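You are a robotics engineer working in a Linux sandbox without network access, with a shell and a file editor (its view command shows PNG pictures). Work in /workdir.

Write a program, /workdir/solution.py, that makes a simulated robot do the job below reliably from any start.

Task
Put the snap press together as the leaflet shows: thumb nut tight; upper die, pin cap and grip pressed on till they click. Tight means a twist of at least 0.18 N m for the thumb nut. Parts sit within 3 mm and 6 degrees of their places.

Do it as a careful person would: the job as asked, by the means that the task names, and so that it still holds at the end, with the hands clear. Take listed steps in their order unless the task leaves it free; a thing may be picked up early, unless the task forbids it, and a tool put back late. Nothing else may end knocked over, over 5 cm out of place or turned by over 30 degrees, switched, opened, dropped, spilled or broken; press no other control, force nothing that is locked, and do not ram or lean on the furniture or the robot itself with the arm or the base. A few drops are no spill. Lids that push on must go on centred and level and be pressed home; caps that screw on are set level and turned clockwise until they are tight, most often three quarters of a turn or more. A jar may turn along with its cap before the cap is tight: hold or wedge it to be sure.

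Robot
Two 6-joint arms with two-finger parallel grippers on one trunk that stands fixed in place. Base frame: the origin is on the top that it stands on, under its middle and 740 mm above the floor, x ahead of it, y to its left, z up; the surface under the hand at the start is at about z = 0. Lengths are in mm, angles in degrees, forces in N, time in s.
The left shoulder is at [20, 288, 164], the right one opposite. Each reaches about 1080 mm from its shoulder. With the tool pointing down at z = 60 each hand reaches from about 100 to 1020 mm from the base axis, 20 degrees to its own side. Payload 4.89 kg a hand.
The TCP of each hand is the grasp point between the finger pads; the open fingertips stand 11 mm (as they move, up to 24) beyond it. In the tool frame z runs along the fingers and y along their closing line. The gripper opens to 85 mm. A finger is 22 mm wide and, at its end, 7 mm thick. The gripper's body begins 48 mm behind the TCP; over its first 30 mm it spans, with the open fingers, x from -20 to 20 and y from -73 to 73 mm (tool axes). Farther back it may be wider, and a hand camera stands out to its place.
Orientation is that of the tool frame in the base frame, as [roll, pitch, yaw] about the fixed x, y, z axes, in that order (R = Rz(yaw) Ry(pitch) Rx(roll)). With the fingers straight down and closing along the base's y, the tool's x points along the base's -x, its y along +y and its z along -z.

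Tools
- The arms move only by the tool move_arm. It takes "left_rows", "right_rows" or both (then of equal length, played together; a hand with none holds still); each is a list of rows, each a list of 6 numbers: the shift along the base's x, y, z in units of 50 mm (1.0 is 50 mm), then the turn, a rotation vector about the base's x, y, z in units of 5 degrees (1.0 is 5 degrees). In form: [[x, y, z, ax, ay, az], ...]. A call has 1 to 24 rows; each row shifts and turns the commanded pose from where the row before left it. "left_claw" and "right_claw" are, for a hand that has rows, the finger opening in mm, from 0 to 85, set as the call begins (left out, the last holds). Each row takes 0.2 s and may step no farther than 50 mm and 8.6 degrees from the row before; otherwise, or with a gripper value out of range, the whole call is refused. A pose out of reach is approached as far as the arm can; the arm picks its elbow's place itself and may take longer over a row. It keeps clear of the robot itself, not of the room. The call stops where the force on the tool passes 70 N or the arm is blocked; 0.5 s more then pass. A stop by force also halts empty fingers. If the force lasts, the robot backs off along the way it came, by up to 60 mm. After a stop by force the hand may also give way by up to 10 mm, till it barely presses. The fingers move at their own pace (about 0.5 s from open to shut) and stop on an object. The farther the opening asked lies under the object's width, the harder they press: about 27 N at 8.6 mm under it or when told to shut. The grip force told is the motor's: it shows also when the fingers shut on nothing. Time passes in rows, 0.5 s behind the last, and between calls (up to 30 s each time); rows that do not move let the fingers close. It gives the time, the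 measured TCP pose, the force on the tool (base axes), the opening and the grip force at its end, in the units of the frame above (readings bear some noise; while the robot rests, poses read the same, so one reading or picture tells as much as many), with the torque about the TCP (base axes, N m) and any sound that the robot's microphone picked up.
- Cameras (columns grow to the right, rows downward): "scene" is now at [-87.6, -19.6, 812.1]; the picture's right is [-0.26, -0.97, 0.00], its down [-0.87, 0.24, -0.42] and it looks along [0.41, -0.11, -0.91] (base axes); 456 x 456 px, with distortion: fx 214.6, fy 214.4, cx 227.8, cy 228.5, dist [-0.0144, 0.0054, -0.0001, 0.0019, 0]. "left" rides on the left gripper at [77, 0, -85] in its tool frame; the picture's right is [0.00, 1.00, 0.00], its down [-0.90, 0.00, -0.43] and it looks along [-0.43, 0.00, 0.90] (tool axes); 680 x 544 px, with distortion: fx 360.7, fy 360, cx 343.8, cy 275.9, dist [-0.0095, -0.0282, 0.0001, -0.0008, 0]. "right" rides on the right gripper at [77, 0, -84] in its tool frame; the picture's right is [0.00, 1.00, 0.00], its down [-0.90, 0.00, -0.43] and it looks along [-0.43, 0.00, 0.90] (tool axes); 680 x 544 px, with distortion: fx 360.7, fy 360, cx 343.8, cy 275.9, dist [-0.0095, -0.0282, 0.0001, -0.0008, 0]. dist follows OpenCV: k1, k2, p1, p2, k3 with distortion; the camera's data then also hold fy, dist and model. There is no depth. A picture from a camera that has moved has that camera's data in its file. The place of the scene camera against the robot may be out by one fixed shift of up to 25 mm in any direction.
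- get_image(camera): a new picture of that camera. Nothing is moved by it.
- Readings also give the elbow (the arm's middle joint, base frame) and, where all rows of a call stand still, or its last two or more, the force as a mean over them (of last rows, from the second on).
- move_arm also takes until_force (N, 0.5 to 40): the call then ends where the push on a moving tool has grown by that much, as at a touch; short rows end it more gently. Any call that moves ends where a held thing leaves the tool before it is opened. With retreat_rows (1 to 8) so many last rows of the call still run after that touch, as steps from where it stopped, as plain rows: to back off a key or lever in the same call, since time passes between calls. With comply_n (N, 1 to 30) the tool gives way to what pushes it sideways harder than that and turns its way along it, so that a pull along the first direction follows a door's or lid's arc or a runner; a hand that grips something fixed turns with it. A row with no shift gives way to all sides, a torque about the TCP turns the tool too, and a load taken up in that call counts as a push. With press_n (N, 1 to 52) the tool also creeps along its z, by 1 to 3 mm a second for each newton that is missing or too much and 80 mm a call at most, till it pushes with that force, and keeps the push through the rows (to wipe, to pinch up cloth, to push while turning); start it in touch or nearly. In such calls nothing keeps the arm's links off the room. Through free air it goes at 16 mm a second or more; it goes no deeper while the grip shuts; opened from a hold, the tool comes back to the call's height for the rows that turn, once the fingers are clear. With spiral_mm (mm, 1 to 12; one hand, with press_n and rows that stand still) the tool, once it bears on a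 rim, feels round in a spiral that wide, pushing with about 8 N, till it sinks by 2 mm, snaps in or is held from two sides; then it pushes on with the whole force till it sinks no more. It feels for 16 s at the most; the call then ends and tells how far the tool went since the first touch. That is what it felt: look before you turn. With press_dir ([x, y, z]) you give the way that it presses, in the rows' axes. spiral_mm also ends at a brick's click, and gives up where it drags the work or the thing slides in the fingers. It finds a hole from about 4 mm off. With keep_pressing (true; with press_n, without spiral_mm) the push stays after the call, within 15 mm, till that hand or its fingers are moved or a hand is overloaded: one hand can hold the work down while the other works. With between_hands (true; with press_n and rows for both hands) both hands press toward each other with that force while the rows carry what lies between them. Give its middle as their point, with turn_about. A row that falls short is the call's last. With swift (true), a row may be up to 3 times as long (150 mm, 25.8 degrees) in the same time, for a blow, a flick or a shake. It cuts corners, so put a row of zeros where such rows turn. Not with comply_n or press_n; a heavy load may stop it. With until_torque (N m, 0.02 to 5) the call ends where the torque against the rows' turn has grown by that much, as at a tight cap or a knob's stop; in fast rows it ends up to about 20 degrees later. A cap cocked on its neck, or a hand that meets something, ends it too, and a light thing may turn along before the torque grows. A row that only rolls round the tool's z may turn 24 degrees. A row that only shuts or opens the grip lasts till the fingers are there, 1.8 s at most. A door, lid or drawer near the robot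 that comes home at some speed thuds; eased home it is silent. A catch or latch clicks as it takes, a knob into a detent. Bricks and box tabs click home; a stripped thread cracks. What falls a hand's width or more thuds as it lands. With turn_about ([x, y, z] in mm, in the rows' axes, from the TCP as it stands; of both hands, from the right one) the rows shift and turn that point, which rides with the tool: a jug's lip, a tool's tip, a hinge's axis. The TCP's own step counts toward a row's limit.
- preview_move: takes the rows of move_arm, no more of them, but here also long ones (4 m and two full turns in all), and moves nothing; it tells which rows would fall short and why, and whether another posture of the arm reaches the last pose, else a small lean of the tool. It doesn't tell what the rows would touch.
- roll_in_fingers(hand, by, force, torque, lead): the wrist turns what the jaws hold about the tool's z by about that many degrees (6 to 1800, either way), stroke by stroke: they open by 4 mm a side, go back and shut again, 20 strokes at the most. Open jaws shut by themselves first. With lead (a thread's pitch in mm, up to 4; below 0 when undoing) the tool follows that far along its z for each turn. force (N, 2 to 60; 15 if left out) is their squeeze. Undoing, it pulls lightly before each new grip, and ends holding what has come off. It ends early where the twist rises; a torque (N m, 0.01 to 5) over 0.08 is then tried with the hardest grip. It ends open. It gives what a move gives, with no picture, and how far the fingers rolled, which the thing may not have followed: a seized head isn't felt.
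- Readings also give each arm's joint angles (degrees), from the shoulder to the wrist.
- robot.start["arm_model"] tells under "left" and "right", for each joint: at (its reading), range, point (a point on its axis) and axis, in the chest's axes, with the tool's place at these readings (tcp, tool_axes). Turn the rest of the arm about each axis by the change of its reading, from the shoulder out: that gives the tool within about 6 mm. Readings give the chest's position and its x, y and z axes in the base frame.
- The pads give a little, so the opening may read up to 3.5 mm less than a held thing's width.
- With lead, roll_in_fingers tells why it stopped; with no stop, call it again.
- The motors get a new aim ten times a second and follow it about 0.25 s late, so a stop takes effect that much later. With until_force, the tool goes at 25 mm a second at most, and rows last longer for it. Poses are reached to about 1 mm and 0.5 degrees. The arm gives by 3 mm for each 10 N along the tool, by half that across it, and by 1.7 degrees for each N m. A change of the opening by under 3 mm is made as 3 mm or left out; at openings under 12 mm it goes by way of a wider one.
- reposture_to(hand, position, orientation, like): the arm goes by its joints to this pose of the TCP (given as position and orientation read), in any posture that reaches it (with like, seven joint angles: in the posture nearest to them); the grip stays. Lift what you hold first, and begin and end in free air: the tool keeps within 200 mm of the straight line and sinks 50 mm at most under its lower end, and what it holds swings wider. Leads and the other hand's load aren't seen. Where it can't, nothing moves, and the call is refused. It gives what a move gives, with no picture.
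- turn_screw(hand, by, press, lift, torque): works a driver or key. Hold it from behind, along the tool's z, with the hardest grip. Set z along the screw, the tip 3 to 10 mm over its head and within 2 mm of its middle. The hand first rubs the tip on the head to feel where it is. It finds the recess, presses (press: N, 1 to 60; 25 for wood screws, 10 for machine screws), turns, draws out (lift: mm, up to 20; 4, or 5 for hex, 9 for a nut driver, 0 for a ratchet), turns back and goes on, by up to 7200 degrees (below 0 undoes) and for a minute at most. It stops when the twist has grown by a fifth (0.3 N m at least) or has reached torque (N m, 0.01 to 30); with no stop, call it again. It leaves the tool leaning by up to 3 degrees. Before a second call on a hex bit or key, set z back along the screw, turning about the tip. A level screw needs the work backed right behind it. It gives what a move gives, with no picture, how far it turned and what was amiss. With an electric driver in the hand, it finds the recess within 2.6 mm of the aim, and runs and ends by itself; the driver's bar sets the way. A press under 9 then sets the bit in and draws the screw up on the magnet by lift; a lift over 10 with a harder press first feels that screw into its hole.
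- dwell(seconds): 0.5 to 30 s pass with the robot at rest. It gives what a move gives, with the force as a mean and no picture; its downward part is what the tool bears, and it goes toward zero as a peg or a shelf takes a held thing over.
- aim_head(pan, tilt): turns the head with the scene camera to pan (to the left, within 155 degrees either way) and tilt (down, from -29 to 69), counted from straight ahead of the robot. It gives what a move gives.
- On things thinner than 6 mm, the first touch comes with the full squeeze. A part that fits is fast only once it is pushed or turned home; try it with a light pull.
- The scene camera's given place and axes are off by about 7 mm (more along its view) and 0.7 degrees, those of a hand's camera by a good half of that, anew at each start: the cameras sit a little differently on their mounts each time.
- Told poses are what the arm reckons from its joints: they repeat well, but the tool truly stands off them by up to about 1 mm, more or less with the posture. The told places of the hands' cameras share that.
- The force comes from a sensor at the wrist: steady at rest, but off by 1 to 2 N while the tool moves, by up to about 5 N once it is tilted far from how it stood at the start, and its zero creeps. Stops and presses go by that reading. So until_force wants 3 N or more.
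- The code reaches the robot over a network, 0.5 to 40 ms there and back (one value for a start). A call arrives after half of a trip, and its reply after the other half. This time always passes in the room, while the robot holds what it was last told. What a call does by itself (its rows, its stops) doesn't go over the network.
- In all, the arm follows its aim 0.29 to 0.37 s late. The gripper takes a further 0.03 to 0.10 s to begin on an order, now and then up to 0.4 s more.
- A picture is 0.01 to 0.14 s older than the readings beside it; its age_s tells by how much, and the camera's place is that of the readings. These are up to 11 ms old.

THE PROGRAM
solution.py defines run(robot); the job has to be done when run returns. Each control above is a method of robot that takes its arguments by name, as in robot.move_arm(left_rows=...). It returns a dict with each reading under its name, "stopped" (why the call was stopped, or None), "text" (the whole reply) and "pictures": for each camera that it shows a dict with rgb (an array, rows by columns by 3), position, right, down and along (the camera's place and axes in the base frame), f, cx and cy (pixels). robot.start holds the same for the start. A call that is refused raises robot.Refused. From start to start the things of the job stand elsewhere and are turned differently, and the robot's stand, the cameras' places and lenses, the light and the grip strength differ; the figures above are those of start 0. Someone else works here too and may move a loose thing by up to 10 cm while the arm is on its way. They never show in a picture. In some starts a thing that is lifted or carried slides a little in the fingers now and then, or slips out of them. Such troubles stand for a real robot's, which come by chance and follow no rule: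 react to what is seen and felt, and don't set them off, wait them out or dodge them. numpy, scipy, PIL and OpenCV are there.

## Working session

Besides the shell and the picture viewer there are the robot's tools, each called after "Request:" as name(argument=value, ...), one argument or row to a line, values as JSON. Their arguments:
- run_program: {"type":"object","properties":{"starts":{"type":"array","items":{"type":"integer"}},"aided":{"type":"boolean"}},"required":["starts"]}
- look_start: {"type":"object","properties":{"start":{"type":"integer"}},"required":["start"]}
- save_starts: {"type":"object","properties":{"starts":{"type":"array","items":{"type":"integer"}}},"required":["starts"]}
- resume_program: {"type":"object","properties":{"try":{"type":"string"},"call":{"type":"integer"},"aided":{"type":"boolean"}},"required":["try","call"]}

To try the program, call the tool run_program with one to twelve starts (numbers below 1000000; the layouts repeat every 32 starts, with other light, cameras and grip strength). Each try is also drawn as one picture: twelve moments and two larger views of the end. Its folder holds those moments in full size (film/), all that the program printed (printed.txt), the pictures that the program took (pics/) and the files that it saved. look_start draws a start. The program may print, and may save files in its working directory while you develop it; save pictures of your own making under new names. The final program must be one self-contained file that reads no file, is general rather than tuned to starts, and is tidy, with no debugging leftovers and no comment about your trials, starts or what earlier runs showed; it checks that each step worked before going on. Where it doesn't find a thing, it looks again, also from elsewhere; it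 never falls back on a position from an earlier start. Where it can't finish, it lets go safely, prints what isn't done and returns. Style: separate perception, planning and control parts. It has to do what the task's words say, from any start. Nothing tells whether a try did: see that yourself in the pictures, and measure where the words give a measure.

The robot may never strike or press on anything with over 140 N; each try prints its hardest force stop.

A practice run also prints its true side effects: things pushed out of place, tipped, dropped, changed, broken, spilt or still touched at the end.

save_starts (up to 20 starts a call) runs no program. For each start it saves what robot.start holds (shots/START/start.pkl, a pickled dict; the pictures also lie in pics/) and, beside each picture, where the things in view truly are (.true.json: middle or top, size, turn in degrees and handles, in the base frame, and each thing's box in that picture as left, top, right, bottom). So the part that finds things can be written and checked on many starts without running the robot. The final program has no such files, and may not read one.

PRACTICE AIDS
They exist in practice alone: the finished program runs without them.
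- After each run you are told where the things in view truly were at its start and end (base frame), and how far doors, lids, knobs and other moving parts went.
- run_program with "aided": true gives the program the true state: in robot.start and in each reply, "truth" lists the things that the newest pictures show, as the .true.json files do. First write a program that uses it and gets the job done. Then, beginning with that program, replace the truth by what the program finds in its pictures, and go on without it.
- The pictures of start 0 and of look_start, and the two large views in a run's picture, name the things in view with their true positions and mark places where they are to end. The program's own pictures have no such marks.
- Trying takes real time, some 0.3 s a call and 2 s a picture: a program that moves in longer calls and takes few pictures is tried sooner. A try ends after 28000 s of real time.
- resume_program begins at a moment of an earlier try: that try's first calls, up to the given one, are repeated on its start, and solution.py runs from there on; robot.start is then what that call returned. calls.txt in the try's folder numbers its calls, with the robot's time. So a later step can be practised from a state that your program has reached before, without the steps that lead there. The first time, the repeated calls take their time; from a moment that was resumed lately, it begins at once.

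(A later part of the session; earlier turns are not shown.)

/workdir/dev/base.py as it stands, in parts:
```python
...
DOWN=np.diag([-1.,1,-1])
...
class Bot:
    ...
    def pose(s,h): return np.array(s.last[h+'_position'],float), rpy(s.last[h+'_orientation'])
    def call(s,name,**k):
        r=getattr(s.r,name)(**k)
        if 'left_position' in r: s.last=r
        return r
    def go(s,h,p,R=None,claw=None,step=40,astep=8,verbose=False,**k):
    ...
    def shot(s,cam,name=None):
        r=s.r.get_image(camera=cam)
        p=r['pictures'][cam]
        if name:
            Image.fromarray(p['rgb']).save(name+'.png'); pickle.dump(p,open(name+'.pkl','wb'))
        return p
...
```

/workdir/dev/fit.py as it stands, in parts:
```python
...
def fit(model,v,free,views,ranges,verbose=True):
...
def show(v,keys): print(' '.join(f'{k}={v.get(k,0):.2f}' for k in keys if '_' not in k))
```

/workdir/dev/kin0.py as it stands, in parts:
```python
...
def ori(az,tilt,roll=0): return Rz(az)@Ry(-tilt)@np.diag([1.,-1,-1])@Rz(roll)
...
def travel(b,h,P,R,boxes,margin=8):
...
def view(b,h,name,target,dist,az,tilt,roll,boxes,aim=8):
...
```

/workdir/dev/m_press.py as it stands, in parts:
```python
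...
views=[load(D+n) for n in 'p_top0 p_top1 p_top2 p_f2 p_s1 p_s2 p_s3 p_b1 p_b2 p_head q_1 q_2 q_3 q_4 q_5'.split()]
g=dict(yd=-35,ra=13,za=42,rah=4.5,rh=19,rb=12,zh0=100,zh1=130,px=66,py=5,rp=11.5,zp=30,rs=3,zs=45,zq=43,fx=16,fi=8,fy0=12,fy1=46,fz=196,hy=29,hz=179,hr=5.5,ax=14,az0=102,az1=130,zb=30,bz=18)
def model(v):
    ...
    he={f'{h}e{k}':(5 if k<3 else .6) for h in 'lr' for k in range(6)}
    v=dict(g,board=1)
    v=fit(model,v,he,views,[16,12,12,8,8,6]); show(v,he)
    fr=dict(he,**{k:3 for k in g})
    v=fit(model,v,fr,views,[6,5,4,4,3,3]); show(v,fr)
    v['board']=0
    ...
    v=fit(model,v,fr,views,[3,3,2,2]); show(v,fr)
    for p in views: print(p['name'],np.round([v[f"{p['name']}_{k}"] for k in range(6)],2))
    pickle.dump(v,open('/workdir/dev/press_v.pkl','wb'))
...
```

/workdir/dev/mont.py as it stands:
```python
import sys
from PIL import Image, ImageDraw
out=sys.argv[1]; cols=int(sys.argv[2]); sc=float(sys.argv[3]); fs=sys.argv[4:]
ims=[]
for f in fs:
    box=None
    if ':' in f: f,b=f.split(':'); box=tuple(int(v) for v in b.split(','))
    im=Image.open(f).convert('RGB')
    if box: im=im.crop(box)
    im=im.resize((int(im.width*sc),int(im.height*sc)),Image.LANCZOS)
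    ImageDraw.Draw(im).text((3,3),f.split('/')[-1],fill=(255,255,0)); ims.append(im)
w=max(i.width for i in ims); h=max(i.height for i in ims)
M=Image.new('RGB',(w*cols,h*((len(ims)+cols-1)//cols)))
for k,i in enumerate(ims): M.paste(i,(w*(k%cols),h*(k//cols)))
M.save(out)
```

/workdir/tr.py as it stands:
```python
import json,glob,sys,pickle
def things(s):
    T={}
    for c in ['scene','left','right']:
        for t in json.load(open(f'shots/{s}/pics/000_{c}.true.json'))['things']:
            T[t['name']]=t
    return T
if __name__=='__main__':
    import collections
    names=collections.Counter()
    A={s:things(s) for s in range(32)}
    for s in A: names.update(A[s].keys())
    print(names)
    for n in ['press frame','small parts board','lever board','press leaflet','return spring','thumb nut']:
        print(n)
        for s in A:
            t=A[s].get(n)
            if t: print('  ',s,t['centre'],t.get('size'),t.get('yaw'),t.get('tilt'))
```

View /tmp/a.png

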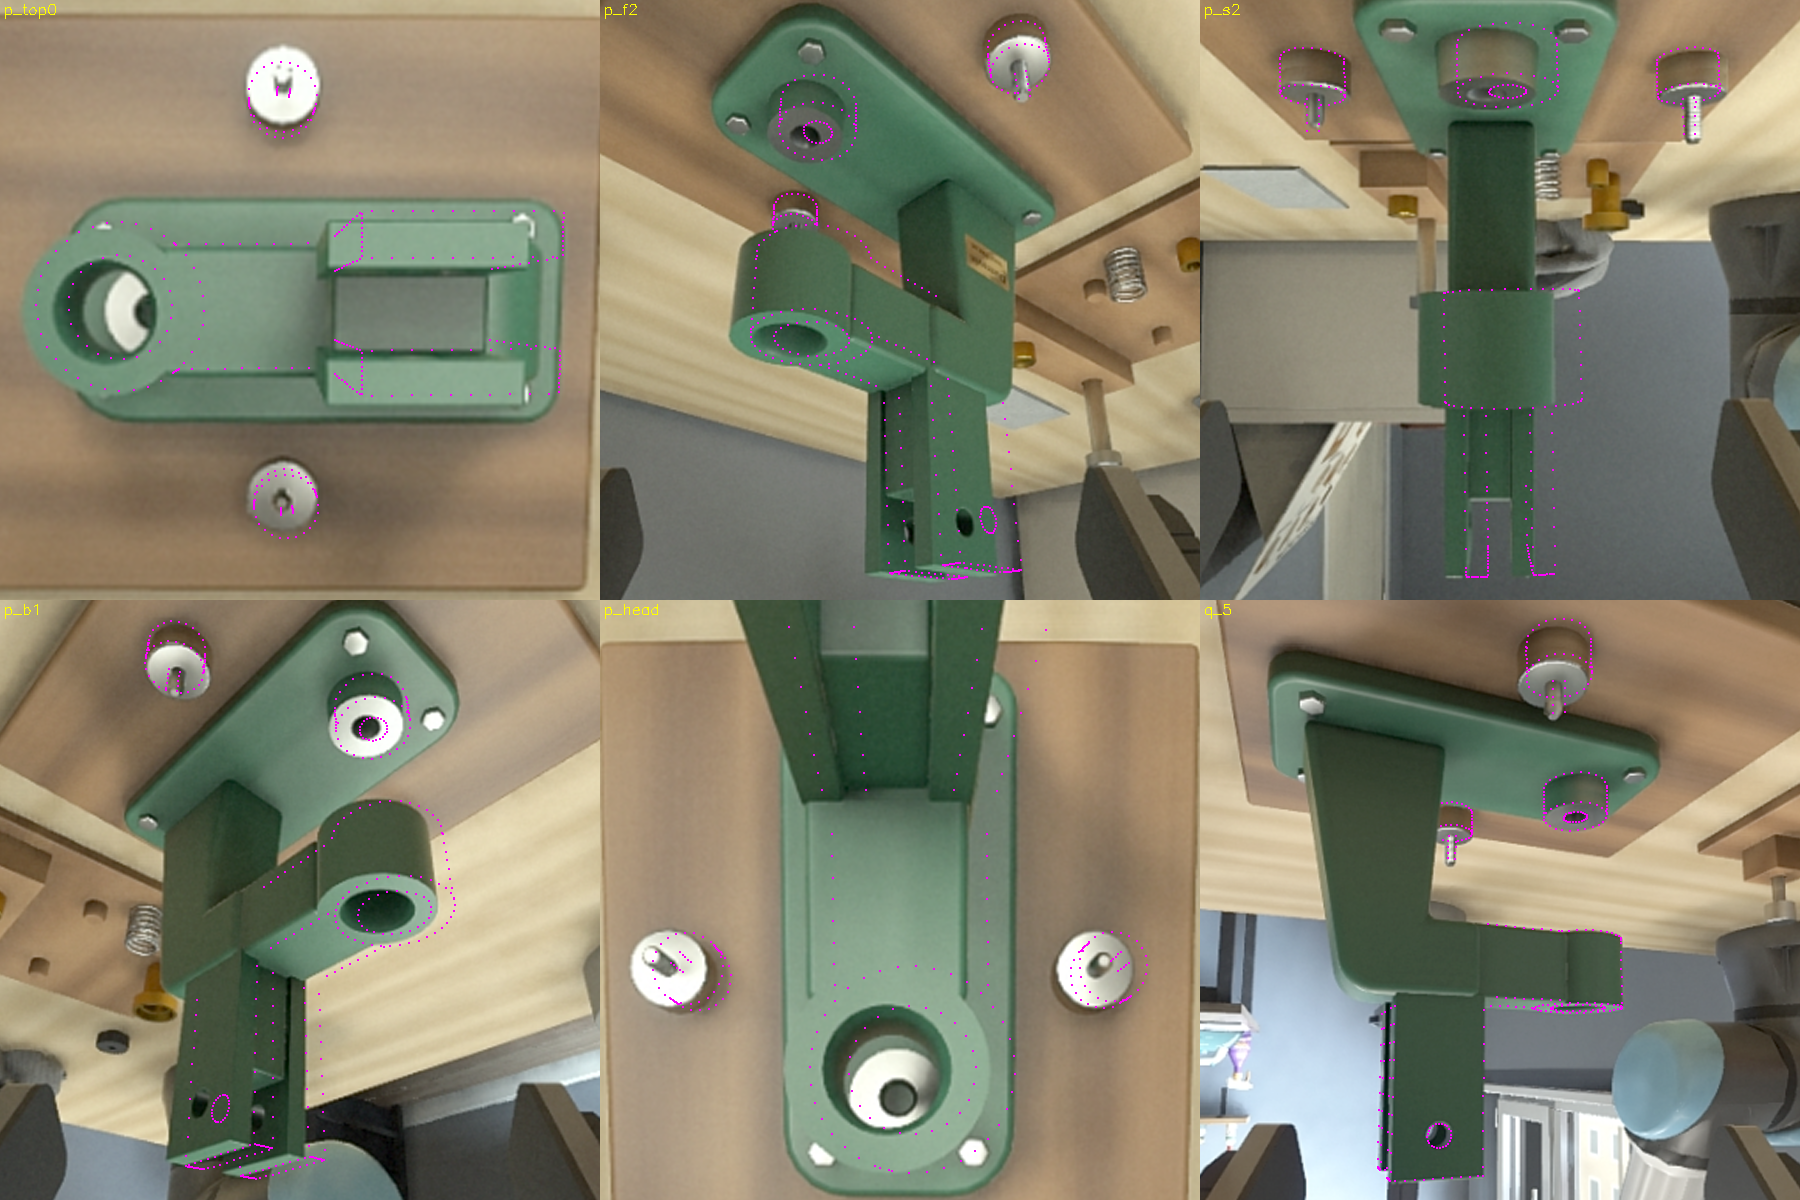

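```bash
cd /workdir; python3 - <<'E'
s=open('dev/m_press.py').read()
s=s.replace("v=dict(g,board=1)\n","v=dict(g,board=1,re0=5)\n").replace("[16,12,12,8,8,6]","[12,12,8,8,6,6]").replace("fy0=12,fy1=46","fy0=13,fy1=47").replace("px=66","px=65").replace("fx=16,fi=8","fx=15,fi=7.5").replace("zp=30","zp=31").replace("hr=5.5","hr=4.5").replace("hy=29,hz=179","hy=30,hz=181").replace("ra=13,","ra=14,").replace("az0=102","az0=100")
open('dev/m_press.py','w').write(s)
E
python3 dev/m_press.py
```

```text
n 6486 med 1.0 inl 0.4
le0=-1.46 le1=-3.07 le2=1.40 le3=-0.19 le4=-0.20 le5=-0.04 re0=7.79 re1=2.29 re2=-1.88 re3=0.22 re4=0.04 re5=-0.10
n 6490 med 0.551 inl 0.54
le0=-1.60 le1=-3.10 le2=1.42 le3=-0.21 le4=-0.17 le5=-0.14 re0=8.25 re1=2.77 re2=-1.69 re3=0.34 re4=0.03 re5=0.08 yd=-35.00 ra=14.32 za=42.80 rah=5.19 rh=18.98 rb=11.77 zh0=100.26 zh1=130.32 px=65.88 py=5.19 rp=11.35 zp=30.20 rs=2.24 zs=45.00 zq=43.00 fx=15.41 fi=7.84 fy0=13.53 fy1=47.52 fz=196.02 hy=30.21 hz=180.92 hr=4.32 ax=15.17 az0=100.88 az1=129.55 zb=29.34 bz=16.50
n 5399 med 0.31 inl 0.63
le0=-1.61 le1=-2.99 le2=1.53 le3=-0.22 le4=-0.15 le5=-0.17 re0=7.19 re1=2.44 re2=-1.84 re3=0.20 re4=0.27 re5=0.15 yd=-35.00 ra=14.21 za=43.12 rah=5.38 rh=18.97 rb=11.77 zh0=100.38 zh1=130.48 px=65.59 py=5.17 rp=11.36 zp=31.10 rs=2.00 zs=45.00 zq=43.00 fx=15.43 fi=7.77 fy0=13.52 fy1=47.41 fz=196.32 hy=30.47 hz=181.01 hr=4.61 ax=15.07 az0=101.48 az1=129.38 zb=29.28 bz=16.94
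p_top0 [-0.38 -0.02 -0.01  0.01 -0.06  0.01]
p_top1 [ 0.5  -0.22  0.09  0.05  0.13  0.02]
p_top2 [ 0.24 -0.12  0.02  0.02  0.03  0.03]
p_f2 [ 0.02 -0.27 -0.85  0.05 -0.01 -0.06]
p_s1 [ 0.19 -0.16 -0.14  0.01  0.03 -0.01]
p_s2 [ 0.17 -0.08 -0.19 -0.01  0.01  0.01]
p_s3 [ 0.14  0.15 -0.14 -0.03  0.01 -0.  ]
p_b1 [-0.22  0.36  0.62 -0.03 -0.05 -0.04]
p_b2 [-1.01  0.44  0.58 -0.09 -0.16  0.  ]
p_head [ 0.36 -0.08  0.01  0.02  0.08  0.04]
q_1 [-0.01 -0.05 -0.03  0.02  0.01  0.03]
q_2 [-0.16  0.16  0.06 -0.05 -0.02  0.  ]
q_3 [-0.03 -0.18  0.1   0.03 -0.01 -0.  ]
q_4 [-0.04 -0.05 -0.1   0.01 -0.01 -0.02]
q_5 [ 0.23  0.12 -0.02 -0.01  0.02 -0.01]
```

View /tmp/a.png

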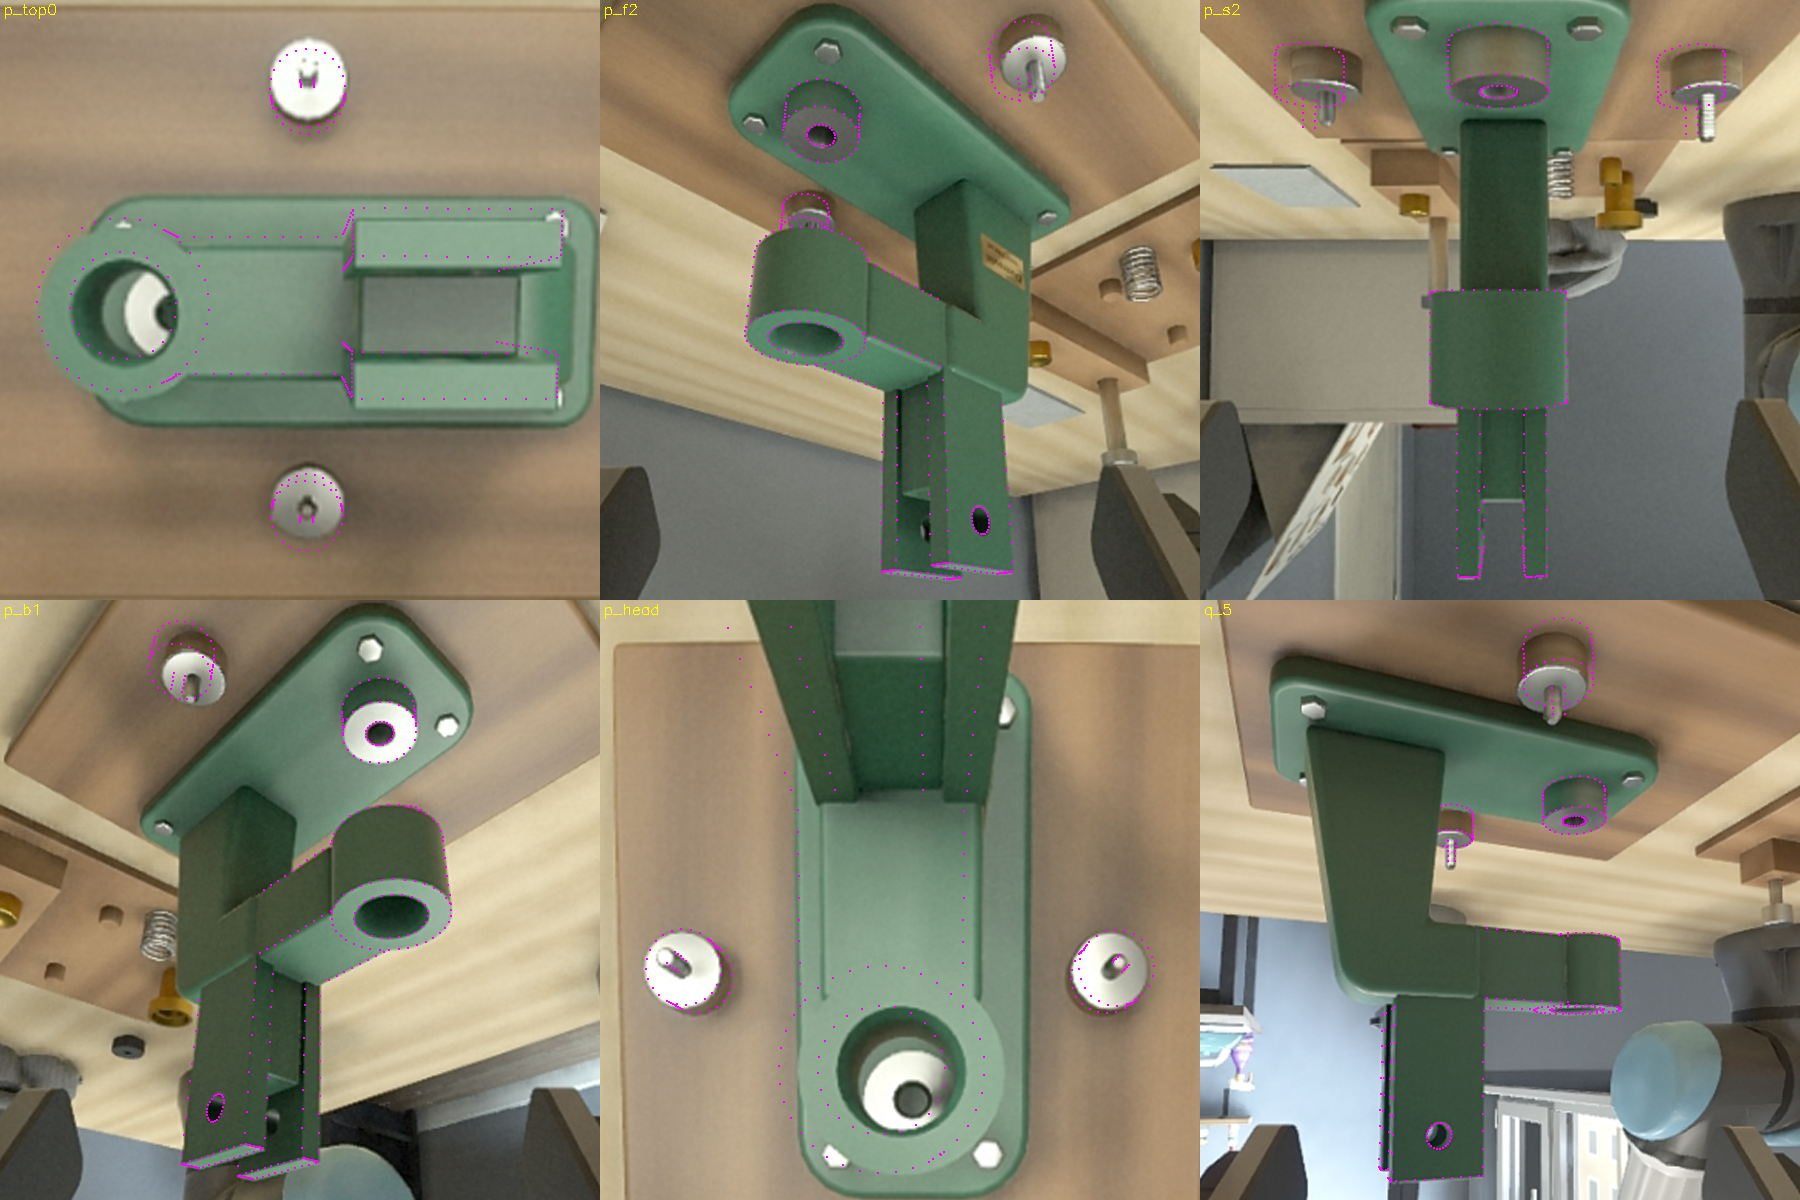

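```bash
cd /workdir; python3 - <<'E'
s=open('dev/m_press.py').read()
s=s.replace("v=dict(g,board=1,re0=5)\n","v=dict(g,board=0,re0=5.5,re1=2.4,re2=-1.8,le0=-1.6,le1=-3,le2=1.5,X=2.)\n").replace("px=65,","px=65,pc=-2,")
s=s.replace("s*g.px,","s*g.px+g.pc,").replace("v=fit(model,v,he,views,[12,12,8,8,6,6]); show(v,he)","he.update(X=3,Y=3,yaw=1,pc=3); v=fit(model,v,he,views,[8,8,6,6,6,5,5]); show(v,he)")
s=s.replace("[6,5,4,4,3,3]","[5,4,4,3,3,3,3,3]").replace("    for p in views: print(","    for p in views[:0]: print(")
open('dev/m_press.py','w').write(s)
E
python3 dev/m_press.py
```

```text
n 5397 med 0.566 inl 0.63
le0=-0.84 le1=-1.59 le2=3.55 le3=0.05 le4=-0.18 le5=-0.11 re0=5.71 re1=1.99 re2=-1.47 re3=0.18 re4=0.34 re5=0.04 X=1.36 Y=-0.05 yaw=0.12 pc=-5.02
n 5382 med 0.377 inl 0.72
le0=-0.17 le1=-1.91 le2=4.59 le3=-0.07 le4=-0.39 le5=-0.18 re0=5.90 re1=2.13 re2=-1.21 re3=0.23 re4=0.29 re5=0.03 X=1.44 Y=-0.04 yaw=0.11 pc=-5.07 yd=-35.12 ra=14.17 za=43.19 rah=5.44 rh=18.92 rb=11.76 zh0=100.18 zh1=130.16 px=65.04 py=4.83 rp=11.30 zp=29.48 rs=2.91 zs=45.00 zq=43.00 fx=15.31 fi=7.81 fy0=13.28 fy1=46.81 fz=195.83 hy=30.20 hz=180.52 hr=4.56 ax=13.71 az0=100.09 az1=129.99 zb=29.34 bz=17.72
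n 5405 med 0.25 inl 0.81
le0=-1.49 le1=-2.48 le2=2.26 le3=-0.16 le4=-0.01 le5=-0.27 re0=6.01 re1=2.24 re2=-1.24 re3=0.22 re4=0.28 re5=0.02 X=1.20 Y=0.20 yaw=0.13 pc=-5.16 yd=-35.04 ra=14.16 za=43.37 rah=5.39 rh=18.92 rb=11.78 zh0=100.44 zh1=130.44 px=64.99 py=4.94 rp=11.28 zp=29.59 rs=2.88 zs=45.00 zq=43.00 fx=15.40 fi=7.80 fy0=13.29 fy1=46.91 fz=196.09 hy=30.14 hz=180.87 hr=4.57 ax=13.57 az0=100.38 az1=130.40 zb=29.53 bz=17.65
```

View /tmp/a.png

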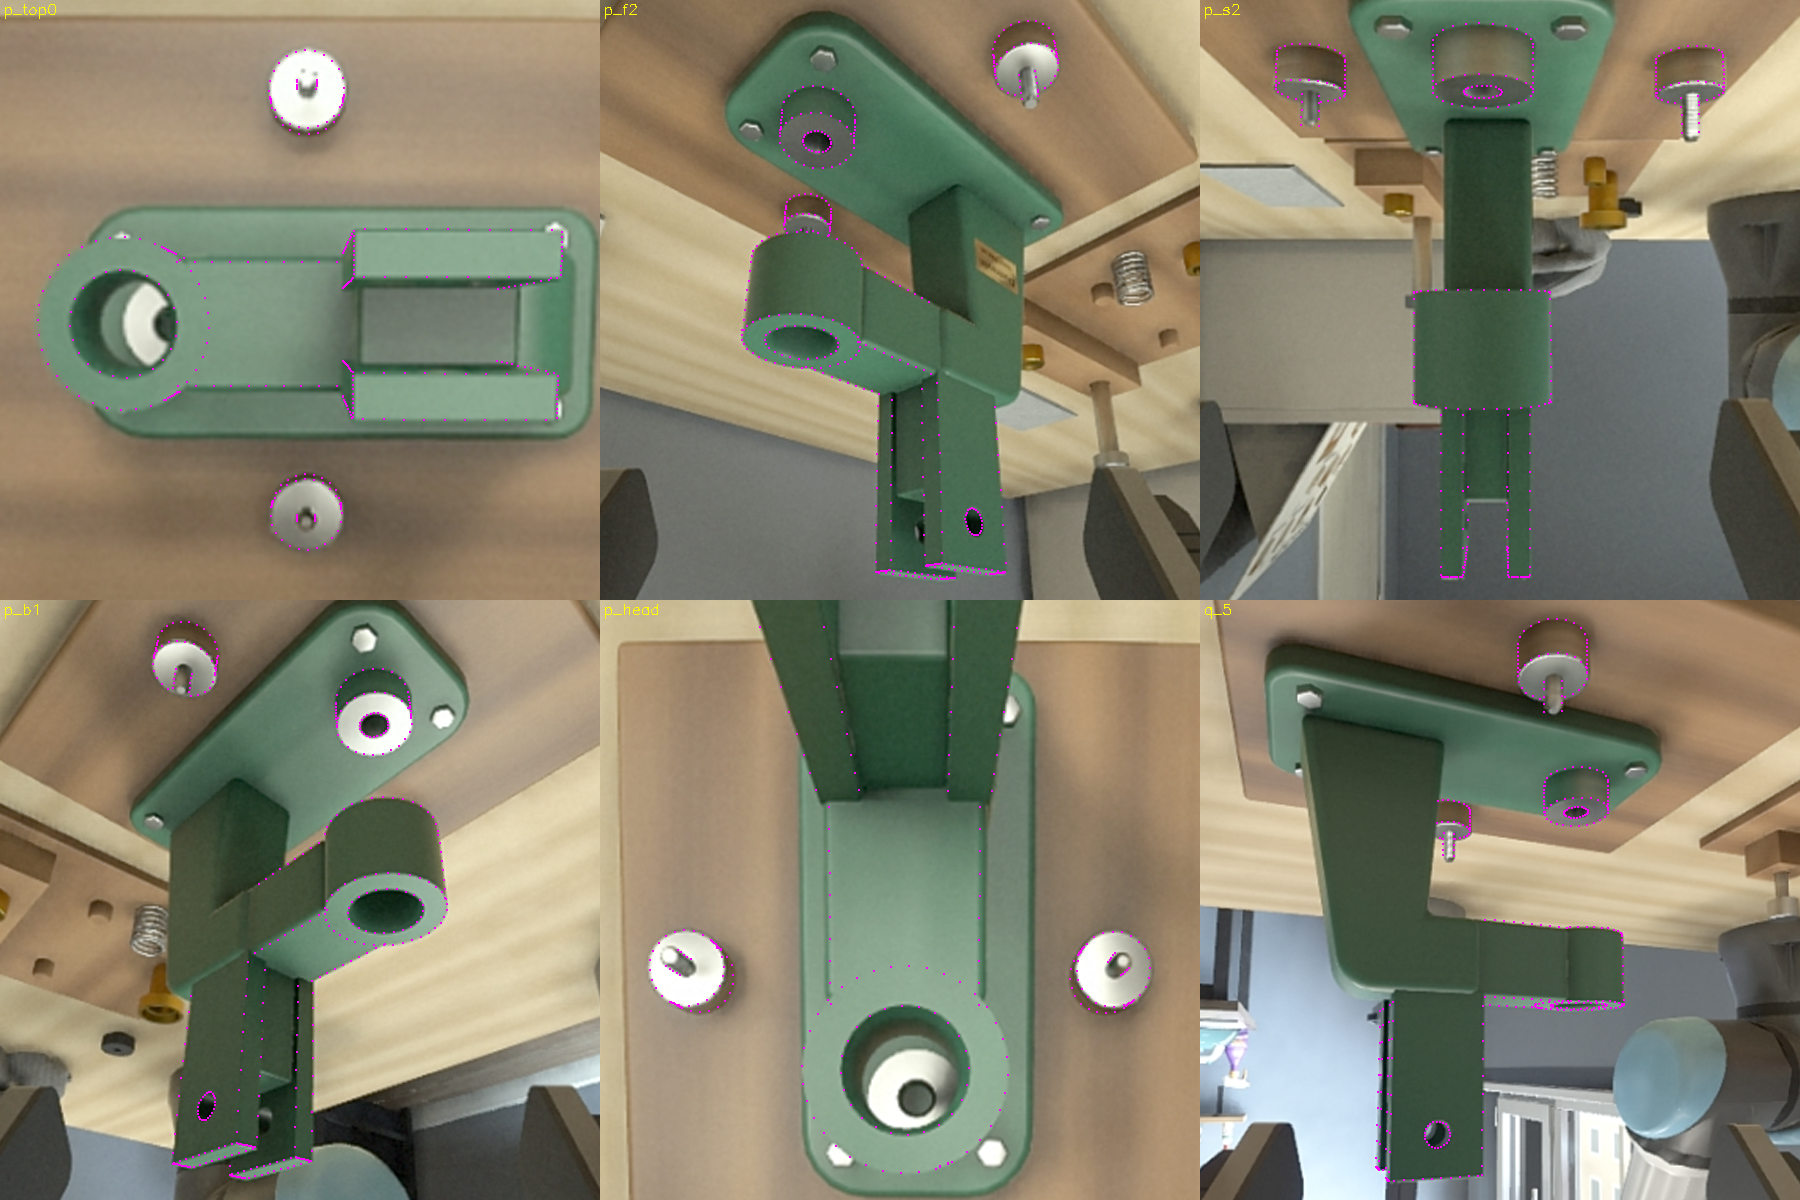

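```bash
cd /workdir; python3 -c "
from tr import *
A={s:things(s) for s in range(32)}
import collections
for n in ['edge guide','lever grip','pin cap','guide bushing','upper die','lower die','ram','press lever','pivot pin','thumb nut','return spring']:
    print(n,set(tuple(A[s][n]['size']) for s in A if n in A[s]))
for n in ['grey cardigan','stand foot','carton leaflet','folded shorts','small neck band']:
    print(n,[(s,int(A[s]['press frame']['centre'][1]),A[s][n]['centre'],A[s][n].get('size')) for s in A if n in A[s]][:5])
"
cat > explore3.py <<'E'
def run(robot):
    b=Bot(robot)
    y0=30
    B=[([-500,-900,-100],[900,900,5]),([310,y0-55,0],[350,y0+85,198]),([-130,-45,0],[50,45,900])]
    for k in range(5): B.append(([475+k*21,-460,0],[700,-20,54*(k+1)]))
    def say(h,t=''): 
        r=b.last; print(t,r[h+'_position'],r[h+'_opening'],r[h+'_grip_force'],r[h+'_contact_force'],r[h+'_wrist_torque'],r['stopped'])
    def hold(h,claw=None,n=3):
        k={h+'_rows':[[0]*6]*n}
        if claw is not None: k[h+'_claw']=claw
        return b.call('move_arm',**k)
    def show(h,name,xy,ztip,w,az=180):
        o='left' if h=='right' else 'right'; s=1 if h=='left' else -1
        R=ori(az,0)
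        hold(h,min(85,w+14),1)
        if not travel(b,h,[xy[0],xy[1],170],R,B): print('cannot',name); return
        b.go(h,[xy[0],xy[1],ztip+24],R,step=15); b.go(h,[xy[0],xy[1],ztip+24],R); hold(h,0,4); say(h,name)
        b.go(h,[xy[0],xy[1],170],R,step=15); hold(h); say(h)
        travel(b,h,[300,s*110,400],ori(-s*90,40) if name!='lever' and name!='guide' else ori(180,0),B)
        b.shot(h,name+'_own')
        P,Rr=b.pose(h); T=P+Rr[:,2]*(25 if name not in('ram',) else 50)
        view(b,o,name+'_a',T,135 if name not in('lever','guide') else 190,s*90,75,180,B,aim=14)
        view(b,o,name+'_b',T,150 if name not in('lever','guide') else 190,s*150,62,180,B,aim=14)
        travel(b,o,[330,-s*300,330],DOWN,B)
        travel(b,h,[xy[0],xy[1],170],R,B)
        b.go(h,[xy[0],xy[1],120],R,step=15); b.go(h,[xy[0],xy[1],120],R)
        b.go(h,[xy[0],xy[1],ztip+24.5],R,step=5,until_force=6); say(h); hold(h,min(85,w+14))
        b.go(h,[xy[0],xy[1],200],R,step=25)
    travel(b,'right',[330,-300,330],DOWN,B)
    show('left','udie',(268,218),15,14,270)
    show('left','ldie',(388,224),33,19)
    show('left','ram',(383,314),86,25)
    show('left','bush',(257,258),34,30,150)
    show('left','spring',(301,205),20,20)
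    show('left','nut',(216,399),6,28)
    travel(b,'left',[330,300,330],DOWN,B)
    show('right','pin',(275,-183),51,19)
    show('right','cap',(313,-258),14,20)
E
cat dev/base.py dev/kin0.py explore3.py > solution.py; sed -i "s/^    print(name,np.round(b.pose.*$//" solution.py
```

```text
edge guide {(30.0, 164.0, 21.0)}
lever grip {(25.0, 25.0, 72.0)}
pin cap {(20.0, 20.0, 14.0)}
guide bushing {(31.0, 29.0, 37.0)}
upper die {(14.0, 14.0, 16.0)}
lower die {(19.0, 19.0, 23.0)}
ram {(25.0, 25.0, 90.0)}
press lever {(69.0, 14.0, 172.0)}
pivot pin {(19.0, 19.0, 52.0)}
thumb nut {(28.0, 27.0, 15.0)}
return spring {(21.0, 20.0, 26.0)}
grey cardigan [(4, 30, [295.0, 559.0, 28.0], None), (6, -20, [295.0, 509.0, 28.0], None), (10, -20, [295.0, 509.0, 28.0], None), (12, 30, [295.0, 559.0, 28.0], None), (15, 30, [295.0, 559.0, 28.0], None)]
stand foot [(3, 30, [460.0, -20.0, 781.0], [172.0, 172.0, 41.0]), (22, 30, [460.0, -20.0, 781.0], [172.0, 172.0, 41.0])]
carton leaflet [(3, 30, [649.0, 960.0, 373.0], [420.0, 193.0, 265.0]), (16, 30, [649.0, 960.0, 373.0], [420.0, 193.0, 265.0])]
folded shorts [(15, 30, [432.0, 906.0, 247.0], [223.0, 200.0, 15.0]), (25, 30, [435.0, 903.0, 263.0], [223.0, 200.0, 15.0])]
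small neck band [(0, -120, [500.0, 198.0, 2.0], None), (1, -20, [500.0, 297.0, 2.0], None), (2, -70, [500.0, 247.0, 2.0], None), (3, 30, [500.0, 347.0, 2.0], None), (4, 30, [500.0, 347.0, 2.0], None)]
```

Request:
run_program(
  starts=[5],
  aided=true,
)

```text
start 5: the program ran to its end; ended at 251 s after 136 calls; force stops 0; side effects: none; picture: runs/006_start5/film.png
truly, at the start (base frame, mm): lower die middle [388.0, 224.0, 31.0], turned 93.0 degrees; edge guide middle [357.0, -256.0, 29.0], turned 2.0 degrees; guide bushing middle [257.0, 258.0, 27.0], turned 147.0 degrees; return spring middle [301.0, 205.0, 21.0], turned 13.0 degrees; ram middle [383.0, 314.0, 53.0], turned 93.0 degrees; press lever middle [431.0, -233.0, 40.0], turned -88.0 degrees; pivot pin middle [275.0, -183.0, 34.0], turned 92.0 degrees; thumb nut middle [216.0, 399.0, 8.0], turned 38.0 degrees; upper die middle [268.0, 218.0, 16.0], turned 93.0 degrees; pin cap middle [313.0, -258.0, 15.0], turned 156.0 degrees; lever grip middle [316.0, -399.0, 12.0], turned 115.0 degrees; press leaflet middle [585.0, -240.0, 133.0], turned -90.0 degrees; small neck band middle [500.0, 347.0, 2.0], its own corners [[465.0, 268.0, 1.0], [531.0, 267.0, 1.0], [534.0, 268.0, 2.0], [468.0, 268.0, 3.0]], 56% lying open; lever board middle [357.0, -251.0, 15.0], turned -88.0 degrees; press frame middle [330.0, 30.0, 98.0], turned -90.0 degrees; small parts board middle [325.0, 266.0, 15.0], turned -87.0 degrees
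truly, at the end (base frame, mm): lower die middle [388.0, 225.0, 31.0], turned 94.0 degrees; edge guide middle [357.0, -255.0, 29.0], turned 2.0 degrees; guide bushing middle [256.0, 258.0, 27.0], turned 149.0 degrees; return spring middle [305.0, 205.0, 18.0], turned 90.0 degrees; ram middle [382.0, 315.0, 53.0], turned 93.0 degrees; press lever middle [431.0, -232.0, 40.0], turned -88.0 degrees; pivot pin middle [274.0, -182.0, 34.0], turned 93.0 degrees; thumb nut middle [216.0, 399.0, 8.0], turned 38.0 degrees; upper die middle [264.0, 219.0, 16.0], turned 92.0 degrees; pin cap middle [313.0, -257.0, 15.0], turned 156.0 degrees; lever grip middle [316.0, -399.0, 12.0], turned 115.0 degrees; lever board middle [357.0, -250.0, 15.0], turned -88.0 degrees; orange shorts middle [275.0, -495.0, 42.0], its own corners (two of the hem, then the upper outer ends) [[227.0, -467.0, 1.0], [261.0, -551.0, 1.0], [313.0, -519.0, 4.0], [312.0, -470.0, 1.0]], the middle of its top edge [349.0, -475.0, 2.0], 19% lying open; press leaflet middle [585.0, -240.0, 133.0], turned -90.0 degrees; small parts board middle [326.0, 266.0, 15.0], turned -87.0 degrees; press frame middle [330.0, 30.0, 98.0], turned -90.0 degrees
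udie [265.6, 217.9, 31.6] 30.0 29.4 [-0.3, 1.6, 15.0] [0.04, 0.02, 0.02] None
STOP stopped in row 3 (left hand): the held thing left the tool; the commanded pose is now the measured one
 [264.5, 217.9, 58.2] 0.0 35.5 [-0.5, -0.2, 0.0] [0.03, -0.08, 0.0] None
no udie_b
STOP stopped in row 17 (left hand): the force on the tool changed by as much as was asked; the commanded pose now lies on the row's line, as far along as the tool got
 [268.4, 217.8, 47.8] 0.0 35.2 [-0.4, 0.4, 2.4] [0.0, -0.06, 0.01] stopped in row 17 (left hand): the force on the tool changed by as much as was asked; the commanded pose now lies on the row's line, as far along as the tool got
ldie [387.9, 224.4, 56.7] 18.8 43.6 [-0.6, -0.7, 0.5] [0.04, -0.09, 0.01] None
 [387.8, 223.8, 170.6] 18.8 44.0 [-0.5, -0.2, -0.5] [0.03, -0.08, -0.01] None
no ldie_b
 [388.1, 224.8, 57.9] 18.8 43.9 [-0.3, -0.3, 0.5] [0.05, -0.05, 0.02] None
ram [382.4, 314.0, 110.0] 24.8 44.0 [-0.4, 0.0, 1.5] [0.05, -0.07, 0.01] None
 [383.2, 313.8, 170.3] 24.8 43.5 [-0.6, -0.3, -1.1] [0.05, -0.1, 0.0] None
no ram_b
 [382.1, 314.2, 110.6] 24.8 44.2 [-0.3, -0.2, -0.5] [0.03, -0.06, 0.01] None
bush [257.5, 258.4, 57.6] 29.5 43.7 [-0.5, -0.6, 0.6] [0.07, -0.07, 0.02] None
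 [256.1, 258.2, 170.7] 29.5 43.9 [-0.4, -0.3, -0.9] [0.04, -0.06, 0.0] None
no bush_b
 [256.9, 257.5, 58.3] 29.5 43.8 [-0.4, 0.0, 0.1] [0.0, -0.06, 0.03] None
spring [300.6, 204.6, 45.0] 18.0 43.5 [-0.6, -0.9, 4.5] [0.04, -0.06, 0.01] None
 [300.4, 205.0, 168.6] 17.6 43.6 [-0.3, 0.0, -0.3] [-0.01, -0.06, -0.02] None
no spring_b
STOP stopped in row 15 (left hand): the force on the tool changed by as much as was asked; the commanded pose now lies on the row's line, as far along as the tool got
 [301.1, 205.1, 45.6] 17.6 43.6 [-0.2, 0.0, 1.2] [0.01, -0.02, 0.02] stopped in row 15 (left hand): the force on the tool changed by as much as was asked; the commanded pose now lies on the row's line, as far along as the tool got
cannot nut
pin [275.0, -183.7, 74.8] 18.8 43.8 [0.1, -0.2, 0.7] [0.04, 0.02, 0.0] None
 [274.5, -182.6, 170.4] 18.8 43.4 [0.6, -0.9, -0.6] [0.15, 0.07, 0.0] None
no pin_b
 [274.8, -182.4, 76.0] 18.8 43.6 [0.2, -2.2, 0.2] [-0.05, 0.02, 0.0] None
cap [313.9, -258.0, 38.1] 19.6 43.7 [-0.1, -0.5, 0.2] [0.09, -0.04, 0.01] None
 [312.2, -258.1, 170.8] 19.6 43.8 [0.2, 0.1, -0.3] [0.0, 0.01, -0.02] None
no cap_b
 [313.2, -257.7, 38.6] 19.6 44.3 [-0.1, 0.4, -0.2] [-0.03, -0.03, 0.0] None
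```

```bash
cd /workdir; cat runs/006*/printed.txt
```

```text
udie [265.6, 217.9, 31.6] 30.0 29.4 [-0.3, 1.6, 15.0] [0.04, 0.02, 0.02] None
STOP stopped in row 3 (left hand): the held thing left the tool; the commanded pose is now the measured one
 [264.5, 217.9, 58.2] 0.0 35.5 [-0.5, -0.2, 0.0] [0.03, -0.08, 0.0] None
no udie_b
STOP stopped in row 17 (left hand): the force on the tool changed by as much as was asked; the commanded pose now lies on the row's line, as far along as the tool got
 [268.4, 217.8, 47.8] 0.0 35.2 [-0.4, 0.4, 2.4] [0.0, -0.06, 0.01] stopped in row 17 (left hand): the force on the tool changed by as much as was asked; the commanded pose now lies on the row's line, as far along as the tool got
ldie [387.9, 224.4, 56.7] 18.8 43.6 [-0.6, -0.7, 0.5] [0.04, -0.09, 0.01] None
 [387.8, 223.8, 170.6] 18.8 44.0 [-0.5, -0.2, -0.5] [0.03, -0.08, -0.01] None
no ldie_b
 [388.1, 224.8, 57.9] 18.8 43.9 [-0.3, -0.3, 0.5] [0.05, -0.05, 0.02] None
ram [382.4, 314.0, 110.0] 24.8 44.0 [-0.4, 0.0, 1.5] [0.05, -0.07, 0.01] None
 [383.2, 313.8, 170.3] 24.8 43.5 [-0.6, -0.3, -1.1] [0.05, -0.1, 0.0] None
no ram_b
 [382.1, 314.2, 110.6] 24.8 44.2 [-0.3, -0.2, -0.5] [0.03, -0.06, 0.01] None
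bush [257.5, 258.4, 57.6] 29.5 43.7 [-0.5, -0.6, 0.6] [0.07, -0.07, 0.02] None
 [256.1, 258.2, 170.7] 29.5 43.9 [-0.4, -0.3, -0.9] [0.04, -0.06, 0.0] None
no bush_b
 [256.9, 257.5, 58.3] 29.5 43.8 [-0.4, 0.0, 0.1] [0.0, -0.06, 0.03] None
spring [300.6, 204.6, 45.0] 18.0 43.5 [-0.6, -0.9, 4.5] [0.04, -0.06, 0.01] None
 [300.4, 205.0, 168.6] 17.6 43.6 [-0.3, 0.0, -0.3] [-0.01, -0.06, -0.02] None
no spring_b
STOP stopped in row 15 (left hand): the force on the tool changed by as much as was asked; the commanded pose now lies on the row's line, as far along as the tool got
 [301.1, 205.1, 45.6] 17.6 43.6 [-0.2, 0.0, 1.2] [0.01, -0.02, 0.02] stopped in row 15 (left hand): the force on the tool changed by as much as was asked; the commanded pose now lies on the row's line, as far along as the tool got
cannot nut
pin [275.0, -183.7, 74.8] 18.8 43.8 [0.1, -0.2, 0.7] [0.04, 0.02, 0.0] None
 [274.5, -182.6, 170.4] 18.8 43.4 [0.6, -0.9, -0.6] [0.15, 0.07, 0.0] None
no pin_b
 [274.8, -182.4, 76.0] 18.8 43.6 [0.2, -2.2, 0.2] [-0.05, 0.02, 0.0] None
cap [313.9, -258.0, 38.1] 19.6 43.7 [-0.1, -0.5, 0.2] [0.09, -0.04, 0.01] None
 [312.2, -258.1, 170.8] 19.6 43.8 [0.2, 0.1, -0.3] [0.0, 0.01, -0.02] None
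no cap_b
 [313.2, -257.7, 38.6] 19.6 44.3 [-0.1, 0.4, -0.2] [-0.03, -0.03, 0.0] None
```

```bash
cd /workdir/runs/006_start5; python3 ../../dev/mont.py /tmp/a.png 4 2 $(for n in udie ldie ram bush spring pin cap; do echo ${n}_a.png:220,80,460,340; done); python3 ../../dev/mont.py /tmp/b.png 4 1.6 $(for n in udie ldie ram bush spring pin cap; do echo ${n}_own.png:200,180,490,500; done); head -12 calls.txt
```

```text
1 2.1 s move_arm
2 3.4 s move_arm
3 6.3 s move_arm
4 8.7 s move_arm
5 10.3 s move_arm
6 11.9 s move_arm
7 12.9 s move_arm
8 14.2 s move_arm
9 17.4 s move_arm
10 17.4 s get_image
11 21.4 s move_arm
12 22.2 s move_arm
```

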